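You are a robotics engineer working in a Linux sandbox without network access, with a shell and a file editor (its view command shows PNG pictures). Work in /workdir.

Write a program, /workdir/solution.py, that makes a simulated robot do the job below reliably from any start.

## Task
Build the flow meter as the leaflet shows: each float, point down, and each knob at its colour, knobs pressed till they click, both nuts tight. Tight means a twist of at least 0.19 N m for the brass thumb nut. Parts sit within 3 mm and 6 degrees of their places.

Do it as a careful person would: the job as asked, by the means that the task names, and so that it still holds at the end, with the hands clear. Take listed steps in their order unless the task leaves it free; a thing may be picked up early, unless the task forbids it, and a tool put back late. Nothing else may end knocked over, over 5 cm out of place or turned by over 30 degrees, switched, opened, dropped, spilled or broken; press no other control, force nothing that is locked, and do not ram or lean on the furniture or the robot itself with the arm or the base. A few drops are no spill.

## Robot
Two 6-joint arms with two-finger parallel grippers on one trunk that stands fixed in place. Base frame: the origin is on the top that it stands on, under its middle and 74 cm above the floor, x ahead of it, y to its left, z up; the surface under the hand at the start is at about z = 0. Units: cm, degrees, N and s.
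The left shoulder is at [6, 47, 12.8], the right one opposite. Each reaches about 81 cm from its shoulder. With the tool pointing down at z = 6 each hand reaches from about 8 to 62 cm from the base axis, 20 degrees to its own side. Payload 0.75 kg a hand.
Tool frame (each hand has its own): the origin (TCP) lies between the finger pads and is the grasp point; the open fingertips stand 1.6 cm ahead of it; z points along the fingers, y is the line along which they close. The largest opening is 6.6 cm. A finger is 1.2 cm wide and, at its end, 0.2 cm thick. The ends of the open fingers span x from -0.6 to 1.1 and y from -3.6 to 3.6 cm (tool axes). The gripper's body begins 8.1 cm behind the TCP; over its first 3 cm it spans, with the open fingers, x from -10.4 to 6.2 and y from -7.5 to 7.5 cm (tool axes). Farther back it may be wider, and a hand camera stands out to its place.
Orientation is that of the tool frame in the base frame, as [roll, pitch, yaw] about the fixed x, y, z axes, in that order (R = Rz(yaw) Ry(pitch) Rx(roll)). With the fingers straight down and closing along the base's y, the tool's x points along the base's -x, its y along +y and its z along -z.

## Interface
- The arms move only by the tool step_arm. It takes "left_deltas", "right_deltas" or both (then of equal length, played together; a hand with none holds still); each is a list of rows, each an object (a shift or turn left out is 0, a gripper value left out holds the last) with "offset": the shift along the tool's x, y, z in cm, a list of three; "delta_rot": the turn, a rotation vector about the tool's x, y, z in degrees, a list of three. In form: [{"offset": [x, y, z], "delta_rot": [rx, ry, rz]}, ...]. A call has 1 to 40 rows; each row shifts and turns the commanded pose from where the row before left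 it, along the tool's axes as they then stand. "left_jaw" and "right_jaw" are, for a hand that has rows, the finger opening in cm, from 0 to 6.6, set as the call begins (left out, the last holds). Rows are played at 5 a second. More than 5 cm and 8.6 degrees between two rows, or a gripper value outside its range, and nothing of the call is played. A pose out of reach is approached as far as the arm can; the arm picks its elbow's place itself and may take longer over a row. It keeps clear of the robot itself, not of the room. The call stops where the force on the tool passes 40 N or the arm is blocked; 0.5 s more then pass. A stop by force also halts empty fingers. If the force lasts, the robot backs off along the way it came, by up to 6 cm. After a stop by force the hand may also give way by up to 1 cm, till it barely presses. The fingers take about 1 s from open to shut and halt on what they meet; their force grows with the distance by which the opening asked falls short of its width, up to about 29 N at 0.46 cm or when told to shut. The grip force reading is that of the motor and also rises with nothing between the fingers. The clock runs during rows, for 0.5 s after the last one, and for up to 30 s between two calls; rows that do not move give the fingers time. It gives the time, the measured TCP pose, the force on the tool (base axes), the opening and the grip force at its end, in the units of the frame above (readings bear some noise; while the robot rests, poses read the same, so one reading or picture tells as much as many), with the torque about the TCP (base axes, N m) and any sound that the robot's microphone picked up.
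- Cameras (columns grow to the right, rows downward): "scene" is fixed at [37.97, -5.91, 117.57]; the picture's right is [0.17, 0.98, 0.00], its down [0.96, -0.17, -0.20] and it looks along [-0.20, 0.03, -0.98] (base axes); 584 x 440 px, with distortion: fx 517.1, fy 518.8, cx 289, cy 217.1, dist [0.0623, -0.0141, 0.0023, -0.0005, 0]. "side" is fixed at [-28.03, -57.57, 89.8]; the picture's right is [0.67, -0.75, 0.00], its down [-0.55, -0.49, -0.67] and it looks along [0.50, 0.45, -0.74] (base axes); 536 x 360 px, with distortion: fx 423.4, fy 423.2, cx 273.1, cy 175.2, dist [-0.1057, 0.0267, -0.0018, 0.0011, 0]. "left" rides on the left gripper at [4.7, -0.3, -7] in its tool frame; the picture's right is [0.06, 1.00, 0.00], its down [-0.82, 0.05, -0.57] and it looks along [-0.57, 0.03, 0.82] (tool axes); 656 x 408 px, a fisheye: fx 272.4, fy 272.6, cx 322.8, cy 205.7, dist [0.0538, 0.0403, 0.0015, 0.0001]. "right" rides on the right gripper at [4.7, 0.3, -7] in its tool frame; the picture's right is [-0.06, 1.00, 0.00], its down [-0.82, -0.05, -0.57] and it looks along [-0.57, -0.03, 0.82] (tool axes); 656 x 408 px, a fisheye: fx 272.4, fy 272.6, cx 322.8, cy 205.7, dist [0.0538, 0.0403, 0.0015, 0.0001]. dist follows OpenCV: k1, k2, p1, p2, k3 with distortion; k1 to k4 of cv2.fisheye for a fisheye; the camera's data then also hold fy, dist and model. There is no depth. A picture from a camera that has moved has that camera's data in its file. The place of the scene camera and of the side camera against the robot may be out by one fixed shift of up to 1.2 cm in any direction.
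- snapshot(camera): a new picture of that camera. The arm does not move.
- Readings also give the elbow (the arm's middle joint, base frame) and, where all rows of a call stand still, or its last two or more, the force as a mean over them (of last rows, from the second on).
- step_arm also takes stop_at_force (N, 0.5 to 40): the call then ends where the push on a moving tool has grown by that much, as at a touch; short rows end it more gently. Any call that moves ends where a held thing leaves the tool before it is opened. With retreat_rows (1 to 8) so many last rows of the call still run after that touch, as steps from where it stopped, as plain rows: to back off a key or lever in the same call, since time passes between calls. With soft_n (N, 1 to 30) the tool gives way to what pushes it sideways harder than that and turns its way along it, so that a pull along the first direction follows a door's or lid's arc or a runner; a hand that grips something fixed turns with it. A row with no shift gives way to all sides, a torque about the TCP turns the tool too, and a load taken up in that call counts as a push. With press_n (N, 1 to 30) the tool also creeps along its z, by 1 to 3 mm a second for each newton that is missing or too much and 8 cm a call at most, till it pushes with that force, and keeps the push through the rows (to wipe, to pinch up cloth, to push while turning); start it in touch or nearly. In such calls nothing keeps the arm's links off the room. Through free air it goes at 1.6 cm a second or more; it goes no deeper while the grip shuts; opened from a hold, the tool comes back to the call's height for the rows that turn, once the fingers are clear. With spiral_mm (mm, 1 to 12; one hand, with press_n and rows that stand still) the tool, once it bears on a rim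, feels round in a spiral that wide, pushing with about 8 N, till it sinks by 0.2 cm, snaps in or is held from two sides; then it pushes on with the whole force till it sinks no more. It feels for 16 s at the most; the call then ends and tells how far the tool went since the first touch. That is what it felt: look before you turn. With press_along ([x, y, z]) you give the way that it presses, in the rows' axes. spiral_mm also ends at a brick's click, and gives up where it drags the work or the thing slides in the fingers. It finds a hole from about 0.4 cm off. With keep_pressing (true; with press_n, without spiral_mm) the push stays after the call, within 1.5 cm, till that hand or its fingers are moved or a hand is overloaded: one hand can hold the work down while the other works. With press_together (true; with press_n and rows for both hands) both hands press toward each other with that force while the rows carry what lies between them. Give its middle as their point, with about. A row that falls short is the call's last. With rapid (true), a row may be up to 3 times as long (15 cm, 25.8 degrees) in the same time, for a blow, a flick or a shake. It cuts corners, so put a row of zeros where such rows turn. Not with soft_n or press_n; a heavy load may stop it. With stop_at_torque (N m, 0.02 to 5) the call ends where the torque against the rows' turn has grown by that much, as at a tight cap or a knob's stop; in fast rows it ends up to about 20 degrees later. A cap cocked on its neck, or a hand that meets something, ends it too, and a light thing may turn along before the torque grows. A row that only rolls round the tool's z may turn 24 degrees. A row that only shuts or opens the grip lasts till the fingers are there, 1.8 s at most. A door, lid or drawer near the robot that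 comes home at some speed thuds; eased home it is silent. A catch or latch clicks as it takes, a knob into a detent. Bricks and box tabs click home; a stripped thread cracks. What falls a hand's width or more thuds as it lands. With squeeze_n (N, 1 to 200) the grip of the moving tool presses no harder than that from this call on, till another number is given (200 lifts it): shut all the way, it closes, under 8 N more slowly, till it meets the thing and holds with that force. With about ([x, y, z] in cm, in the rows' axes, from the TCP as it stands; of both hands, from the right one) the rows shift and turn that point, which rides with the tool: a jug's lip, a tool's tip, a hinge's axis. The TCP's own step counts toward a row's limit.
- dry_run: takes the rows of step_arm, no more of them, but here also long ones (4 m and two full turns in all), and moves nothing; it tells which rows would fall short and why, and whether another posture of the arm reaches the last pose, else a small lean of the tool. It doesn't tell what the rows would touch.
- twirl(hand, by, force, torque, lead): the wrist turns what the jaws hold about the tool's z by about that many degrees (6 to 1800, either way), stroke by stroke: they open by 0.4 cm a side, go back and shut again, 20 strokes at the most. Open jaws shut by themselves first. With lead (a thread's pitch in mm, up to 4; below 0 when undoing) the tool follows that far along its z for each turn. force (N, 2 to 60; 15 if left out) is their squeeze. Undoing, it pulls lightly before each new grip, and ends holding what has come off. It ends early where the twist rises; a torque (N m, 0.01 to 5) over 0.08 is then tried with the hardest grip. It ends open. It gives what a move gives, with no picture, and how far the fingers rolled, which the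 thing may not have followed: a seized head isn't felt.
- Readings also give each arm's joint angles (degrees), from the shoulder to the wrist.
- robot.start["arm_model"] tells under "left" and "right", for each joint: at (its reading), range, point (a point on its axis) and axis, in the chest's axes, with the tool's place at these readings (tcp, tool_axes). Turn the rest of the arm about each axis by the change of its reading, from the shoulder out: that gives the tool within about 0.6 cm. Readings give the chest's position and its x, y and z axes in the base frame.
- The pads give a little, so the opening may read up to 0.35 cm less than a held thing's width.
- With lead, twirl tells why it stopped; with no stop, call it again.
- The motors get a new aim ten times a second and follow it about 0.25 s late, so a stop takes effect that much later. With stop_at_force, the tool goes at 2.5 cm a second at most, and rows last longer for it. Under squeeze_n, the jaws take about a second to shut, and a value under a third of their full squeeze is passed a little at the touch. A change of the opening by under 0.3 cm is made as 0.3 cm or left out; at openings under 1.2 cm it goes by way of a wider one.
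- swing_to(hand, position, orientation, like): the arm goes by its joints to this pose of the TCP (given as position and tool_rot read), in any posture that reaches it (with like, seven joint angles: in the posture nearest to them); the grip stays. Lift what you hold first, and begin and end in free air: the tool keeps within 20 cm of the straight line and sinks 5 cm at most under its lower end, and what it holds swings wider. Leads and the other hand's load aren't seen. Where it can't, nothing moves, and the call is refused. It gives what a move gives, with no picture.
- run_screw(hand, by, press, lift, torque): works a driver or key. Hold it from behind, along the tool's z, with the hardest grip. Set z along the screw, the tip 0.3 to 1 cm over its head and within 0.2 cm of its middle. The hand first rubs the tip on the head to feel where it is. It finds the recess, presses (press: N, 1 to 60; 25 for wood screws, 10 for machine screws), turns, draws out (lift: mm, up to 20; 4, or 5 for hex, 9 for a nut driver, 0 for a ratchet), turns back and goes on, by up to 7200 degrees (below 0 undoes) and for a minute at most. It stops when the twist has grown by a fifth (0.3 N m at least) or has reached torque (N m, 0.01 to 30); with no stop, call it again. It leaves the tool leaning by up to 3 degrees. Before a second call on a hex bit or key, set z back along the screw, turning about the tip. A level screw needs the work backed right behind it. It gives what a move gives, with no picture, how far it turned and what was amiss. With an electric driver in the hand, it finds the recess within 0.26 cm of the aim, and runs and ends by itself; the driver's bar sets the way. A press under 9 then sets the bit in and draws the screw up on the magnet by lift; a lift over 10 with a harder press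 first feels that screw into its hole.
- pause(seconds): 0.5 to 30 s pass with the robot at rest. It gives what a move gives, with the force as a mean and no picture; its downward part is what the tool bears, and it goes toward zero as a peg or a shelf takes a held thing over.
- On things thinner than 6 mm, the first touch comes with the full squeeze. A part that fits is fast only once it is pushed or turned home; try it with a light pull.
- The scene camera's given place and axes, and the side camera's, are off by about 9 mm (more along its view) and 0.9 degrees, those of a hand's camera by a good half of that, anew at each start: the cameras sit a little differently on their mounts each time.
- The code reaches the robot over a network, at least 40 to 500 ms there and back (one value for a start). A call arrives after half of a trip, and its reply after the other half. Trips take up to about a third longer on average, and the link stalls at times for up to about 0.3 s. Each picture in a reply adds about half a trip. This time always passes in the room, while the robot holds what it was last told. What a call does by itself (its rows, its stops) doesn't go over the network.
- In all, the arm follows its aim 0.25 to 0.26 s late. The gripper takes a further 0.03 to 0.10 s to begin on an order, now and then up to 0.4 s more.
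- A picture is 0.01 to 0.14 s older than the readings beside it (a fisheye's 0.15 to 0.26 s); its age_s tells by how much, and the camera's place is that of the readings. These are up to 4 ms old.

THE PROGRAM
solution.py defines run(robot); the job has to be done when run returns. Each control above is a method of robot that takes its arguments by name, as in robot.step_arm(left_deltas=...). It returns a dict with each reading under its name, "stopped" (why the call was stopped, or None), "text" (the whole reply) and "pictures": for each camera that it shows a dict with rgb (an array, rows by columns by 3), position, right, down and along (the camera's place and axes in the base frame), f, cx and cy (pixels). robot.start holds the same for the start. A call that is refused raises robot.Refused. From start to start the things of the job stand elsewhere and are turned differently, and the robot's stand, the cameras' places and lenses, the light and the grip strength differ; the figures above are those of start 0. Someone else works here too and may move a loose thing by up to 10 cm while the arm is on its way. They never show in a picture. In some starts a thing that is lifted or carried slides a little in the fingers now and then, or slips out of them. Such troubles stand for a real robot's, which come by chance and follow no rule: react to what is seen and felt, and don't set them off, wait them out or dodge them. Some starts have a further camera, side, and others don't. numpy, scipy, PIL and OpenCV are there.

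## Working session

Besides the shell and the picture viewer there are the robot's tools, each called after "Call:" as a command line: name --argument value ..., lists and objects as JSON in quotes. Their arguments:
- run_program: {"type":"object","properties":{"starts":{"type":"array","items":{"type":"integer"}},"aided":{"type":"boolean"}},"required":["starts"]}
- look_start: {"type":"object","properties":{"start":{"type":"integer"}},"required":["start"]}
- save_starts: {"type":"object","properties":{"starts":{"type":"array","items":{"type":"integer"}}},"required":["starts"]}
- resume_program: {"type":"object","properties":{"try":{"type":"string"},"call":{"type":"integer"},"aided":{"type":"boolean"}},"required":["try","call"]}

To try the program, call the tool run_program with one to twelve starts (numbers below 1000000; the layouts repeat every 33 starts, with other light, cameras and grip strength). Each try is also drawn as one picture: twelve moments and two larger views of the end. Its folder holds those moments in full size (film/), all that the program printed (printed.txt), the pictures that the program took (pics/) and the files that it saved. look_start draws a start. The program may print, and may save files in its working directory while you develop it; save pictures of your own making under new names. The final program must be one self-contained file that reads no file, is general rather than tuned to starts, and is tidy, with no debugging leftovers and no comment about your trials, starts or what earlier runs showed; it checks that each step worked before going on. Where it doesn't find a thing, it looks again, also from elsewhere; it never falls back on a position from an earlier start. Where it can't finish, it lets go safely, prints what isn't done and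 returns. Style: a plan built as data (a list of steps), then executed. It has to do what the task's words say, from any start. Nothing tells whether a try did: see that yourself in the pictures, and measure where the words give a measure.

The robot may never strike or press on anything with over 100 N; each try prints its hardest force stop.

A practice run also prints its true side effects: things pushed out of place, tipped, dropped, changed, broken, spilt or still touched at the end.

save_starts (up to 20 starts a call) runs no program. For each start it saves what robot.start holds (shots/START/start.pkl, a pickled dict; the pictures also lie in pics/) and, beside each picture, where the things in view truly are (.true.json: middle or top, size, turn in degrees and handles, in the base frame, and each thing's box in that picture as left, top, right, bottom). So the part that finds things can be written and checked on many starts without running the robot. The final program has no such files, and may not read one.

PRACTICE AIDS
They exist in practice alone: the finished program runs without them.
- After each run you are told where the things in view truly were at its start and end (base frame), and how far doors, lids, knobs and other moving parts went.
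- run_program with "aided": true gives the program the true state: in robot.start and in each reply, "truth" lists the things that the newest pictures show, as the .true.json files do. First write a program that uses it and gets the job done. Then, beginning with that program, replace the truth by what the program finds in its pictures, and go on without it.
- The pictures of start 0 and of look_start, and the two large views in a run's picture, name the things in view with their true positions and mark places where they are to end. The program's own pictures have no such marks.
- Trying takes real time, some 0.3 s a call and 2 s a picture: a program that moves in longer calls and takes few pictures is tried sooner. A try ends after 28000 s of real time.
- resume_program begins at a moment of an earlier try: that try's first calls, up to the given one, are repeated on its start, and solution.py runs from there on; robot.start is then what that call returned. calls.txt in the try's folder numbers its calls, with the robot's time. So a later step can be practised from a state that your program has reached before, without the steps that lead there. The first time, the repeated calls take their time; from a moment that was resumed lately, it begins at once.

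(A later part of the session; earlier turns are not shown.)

View /workdir/tmp/n054.png

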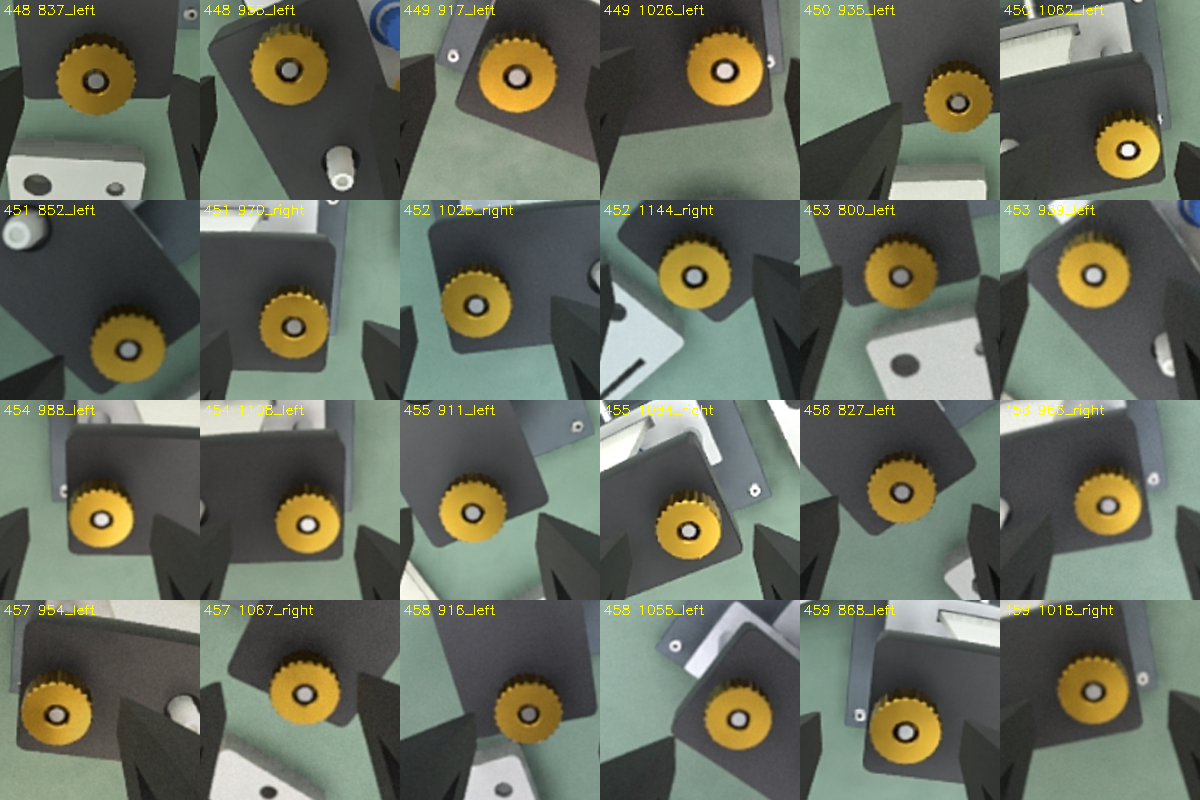

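View /workdir/tmp/o.png

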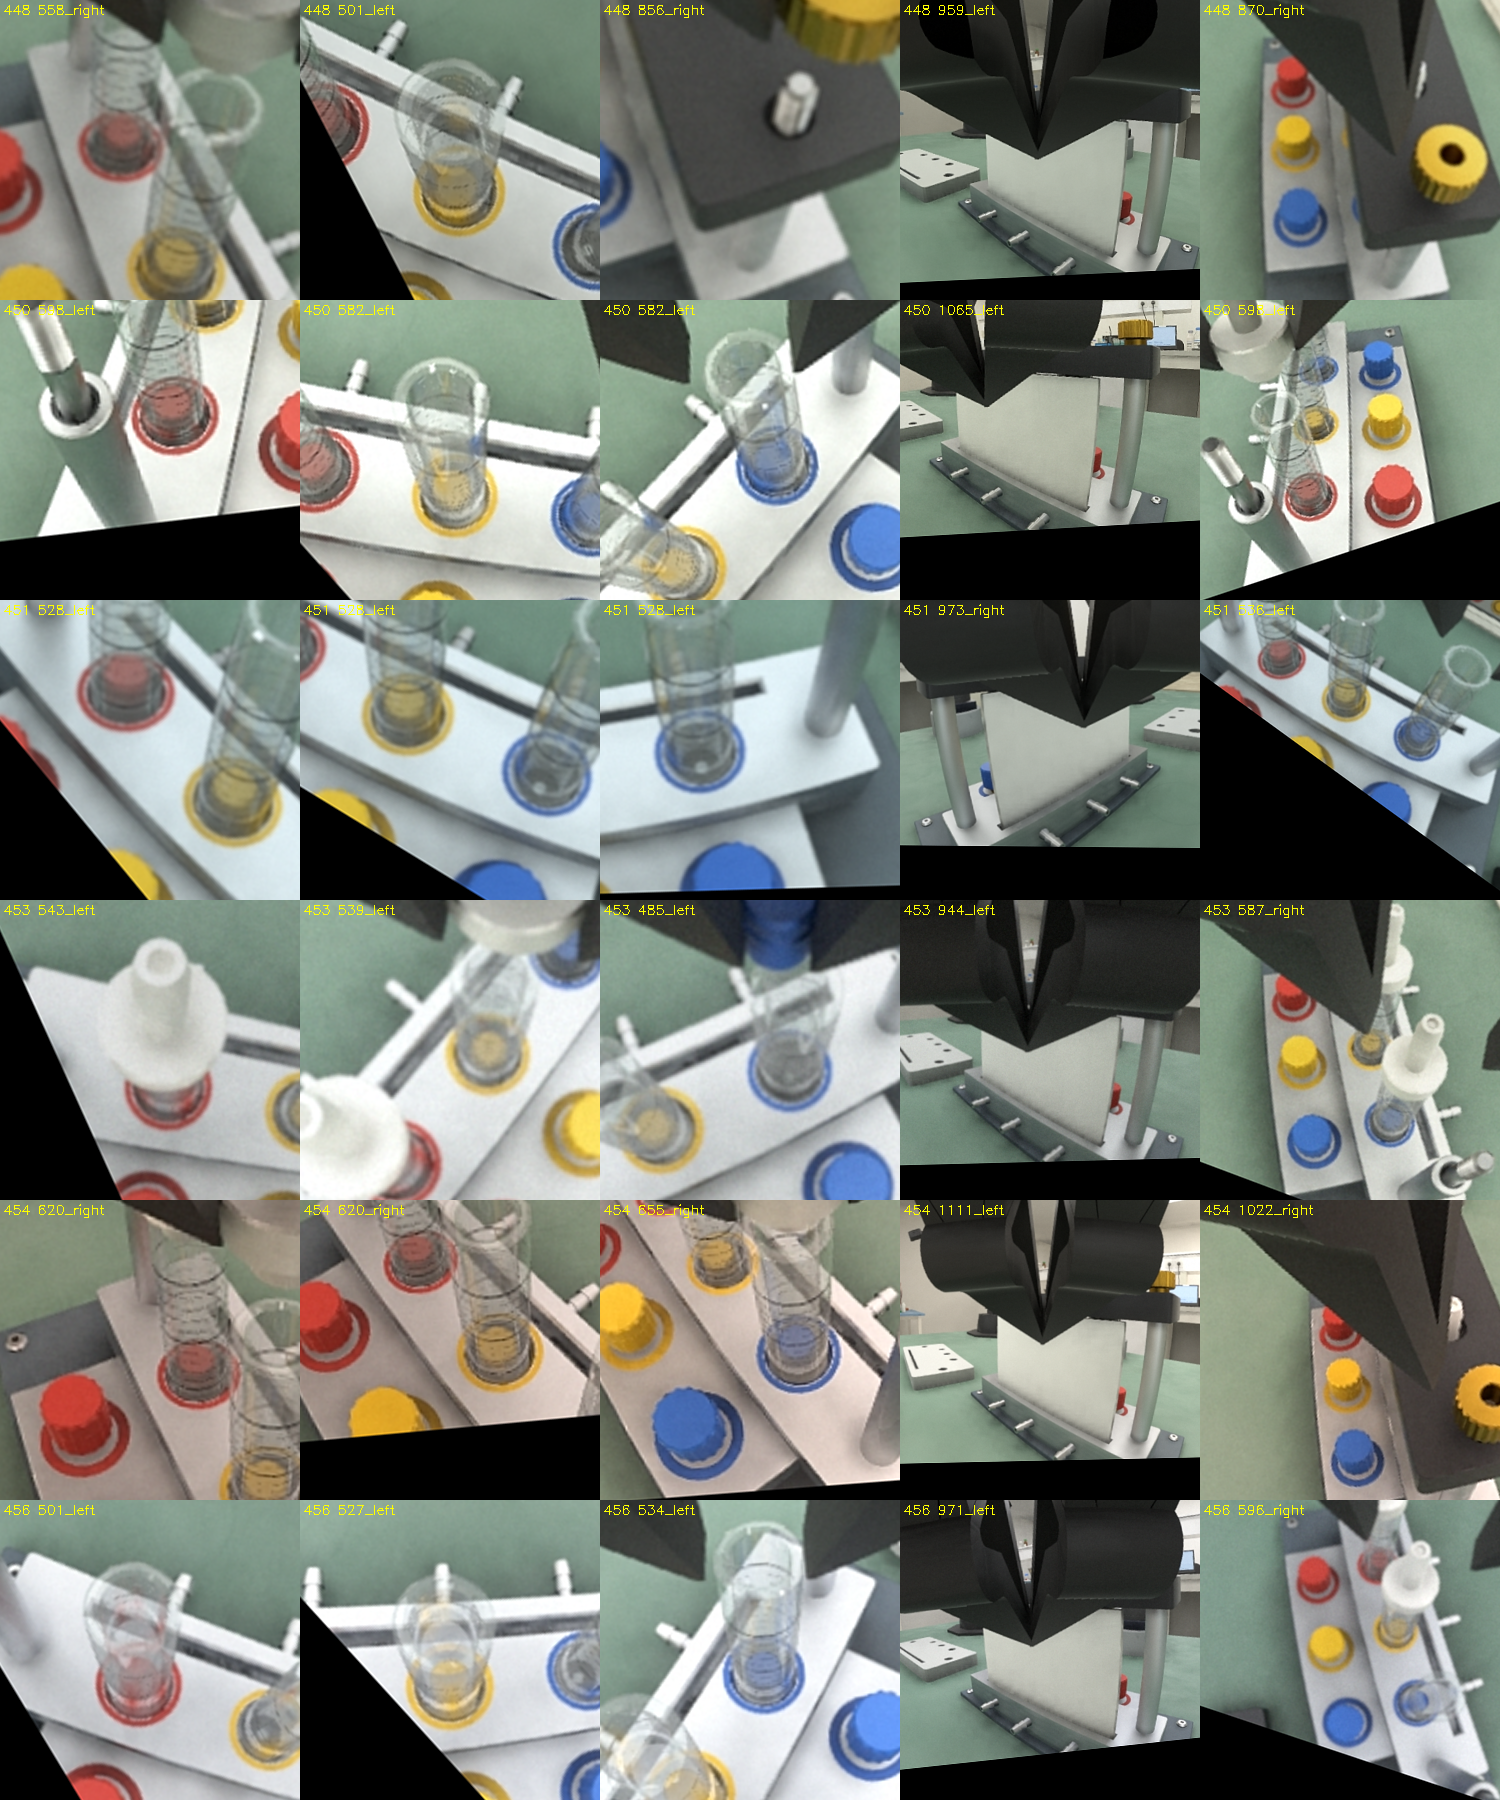

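```bash
cd /workdir && ls runs/054_start454/pics/*.png | xargs -n1 basename | awk -F_ '{print $1+0, $2}' | sort -n | awk '$1>650 && $1<900 {printf "%s%s ", $1, substr($2,1,1)}'; echo; cat > tmp/x4.py <<'EOF'
import sys,glob,re,cv2,numpy as np
r=sys.argv[1]; want=list(map(int,sys.argv[2:]))
fs=sorted((int(re.match(r'\d+',f.split('/')[-1]).group()),f) for f in glob.glob('runs/%s/pics/*.png'%r))
a,b=want; fs=[(n,f) for n,f in fs if a<=n<=b]; ims=[]
# leave out the survey rounds (10+10 pictures close together)
for i,(n,f) in enumerate(fs):
    im=cv2.resize(cv2.imread(f)[:300,110:540],(195,136),interpolation=cv2.INTER_AREA); cv2.putText(im,f.split('/')[-1][:-4],(3,14),0,0.45,(0,255,255),1); ims.append(im)
while len(ims)%8: ims.append(0*ims[0])
cv2.imwrite('tmp/o.png',np.vstack([np.hstack(ims[i:i+8]) for i in range(0,len(ims),8)]))
EOF
python3 tmp/x4.py 054_start454 660 895
```

```text
652r 655r 670r 674r 679r 683r 687l 689l 692l 697l 703l 707l 712l 721l 725l 737l 741l 745l 748l 751l 754l 757l 760l 763l 766l 772r 775r 779r 782r 785r 788r 791r 794r 797r 800r 807l 816l 820l 823l 826l 836l 841r 846r 851r 854r 857r 868l 874l 878l 881l 884l 893l 896l 
```

View /workdir/tmp/o.png

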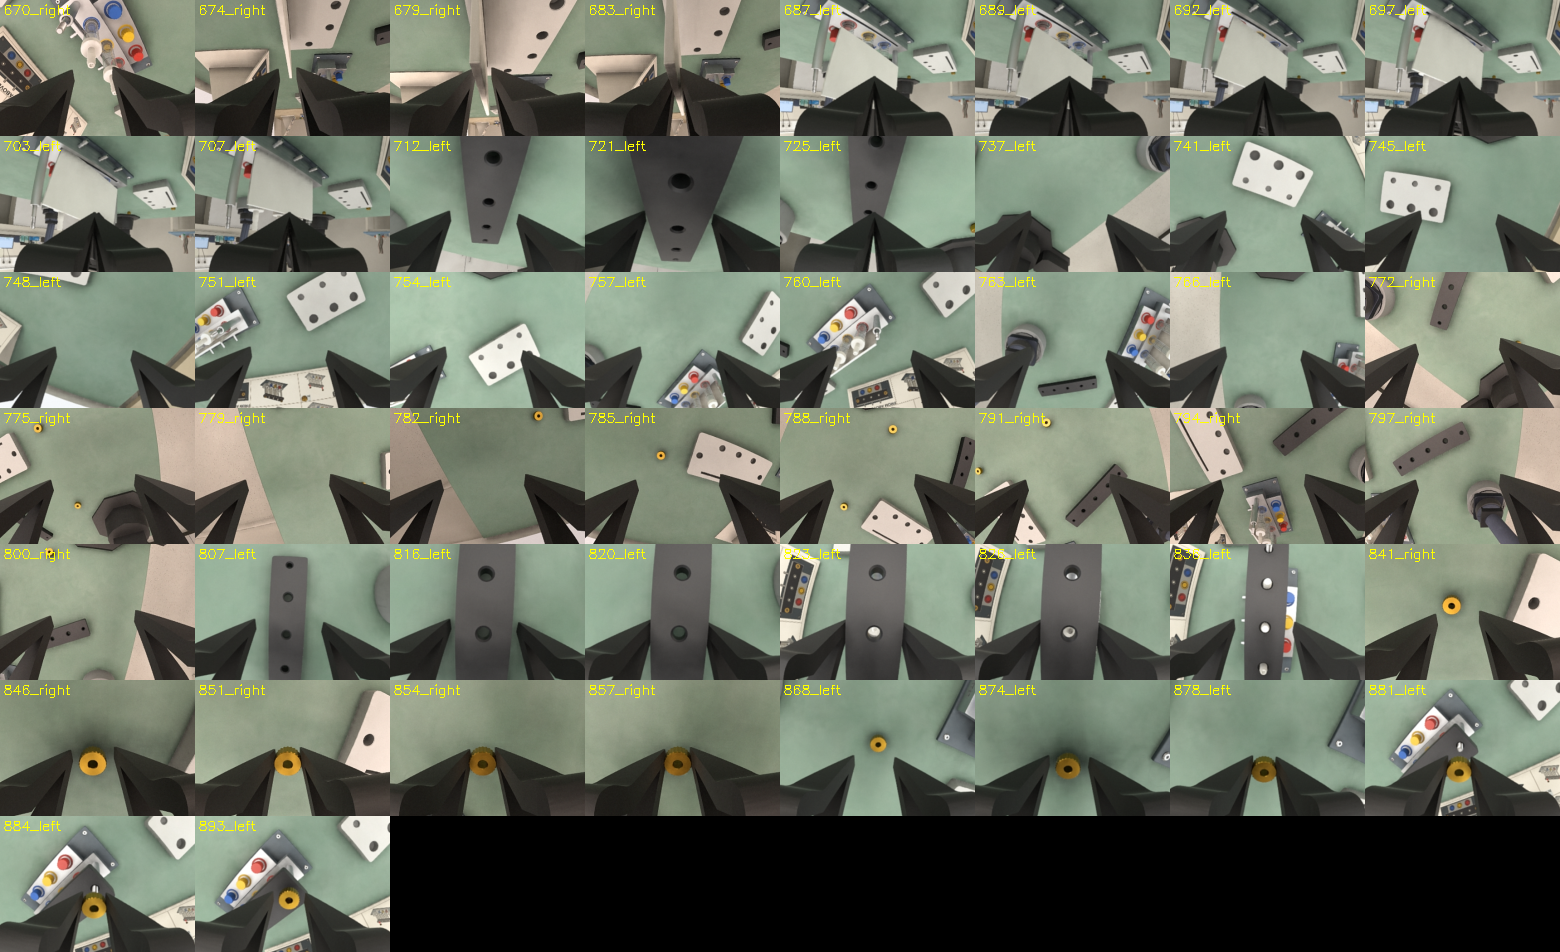

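View /workdir/runs/054_start454/film.png

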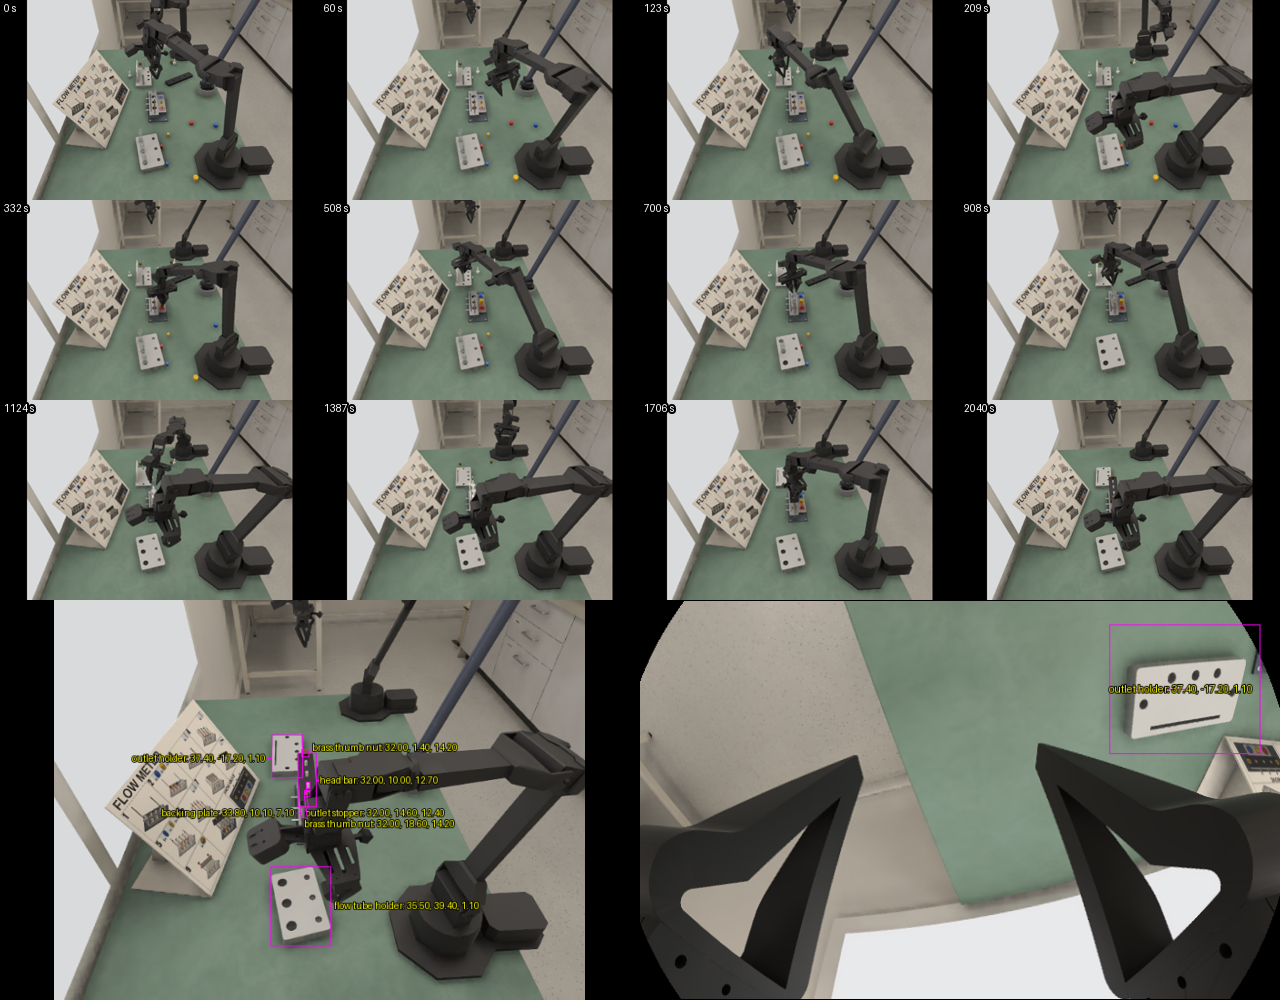

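```bash
cd /workdir && cmp solution.py tmp/final_v4.py && echo same && python3 -m py_compile solution.py && echo compiles && python3 tmp/lint.py; wc -l solution.py; grep -nE "open\(|pickle|truth|imwrite|\.save\(|np\.load|import " solution.py | head -30; grep -n "#" solution.py | grep -iE "start [0-9]|trial|debug|earlier run|TODO" | head
```

```text
same
compiles
undefined set()
long lines []
['logs = np.log(cv2.GaussianBlur(view.rgb.astype(np.float32), (0, 0), 0.6) + 4)', 'print(f"{step.shape.name}: {trouble}")', 'print(f"survey: {trouble}")', 'print(f"withdrawing: {trouble}")', 'print(f"Stopped, because {trouble}. Not done: {\', \'.join(step.shape.name for step in left)}.")']
2356 solution.py
6:import copy
7:import itertools
8:from collections import Counter
9:from dataclasses import dataclass, field, replace
10:from functools import cached_property
11:from typing import Callable
13:import cv2
14:import numpy as np
15:from scipy import ndimage
16:from scipy.sparse.csgraph import dijkstra
17:from scipy.spatial.transform import Rotation
```

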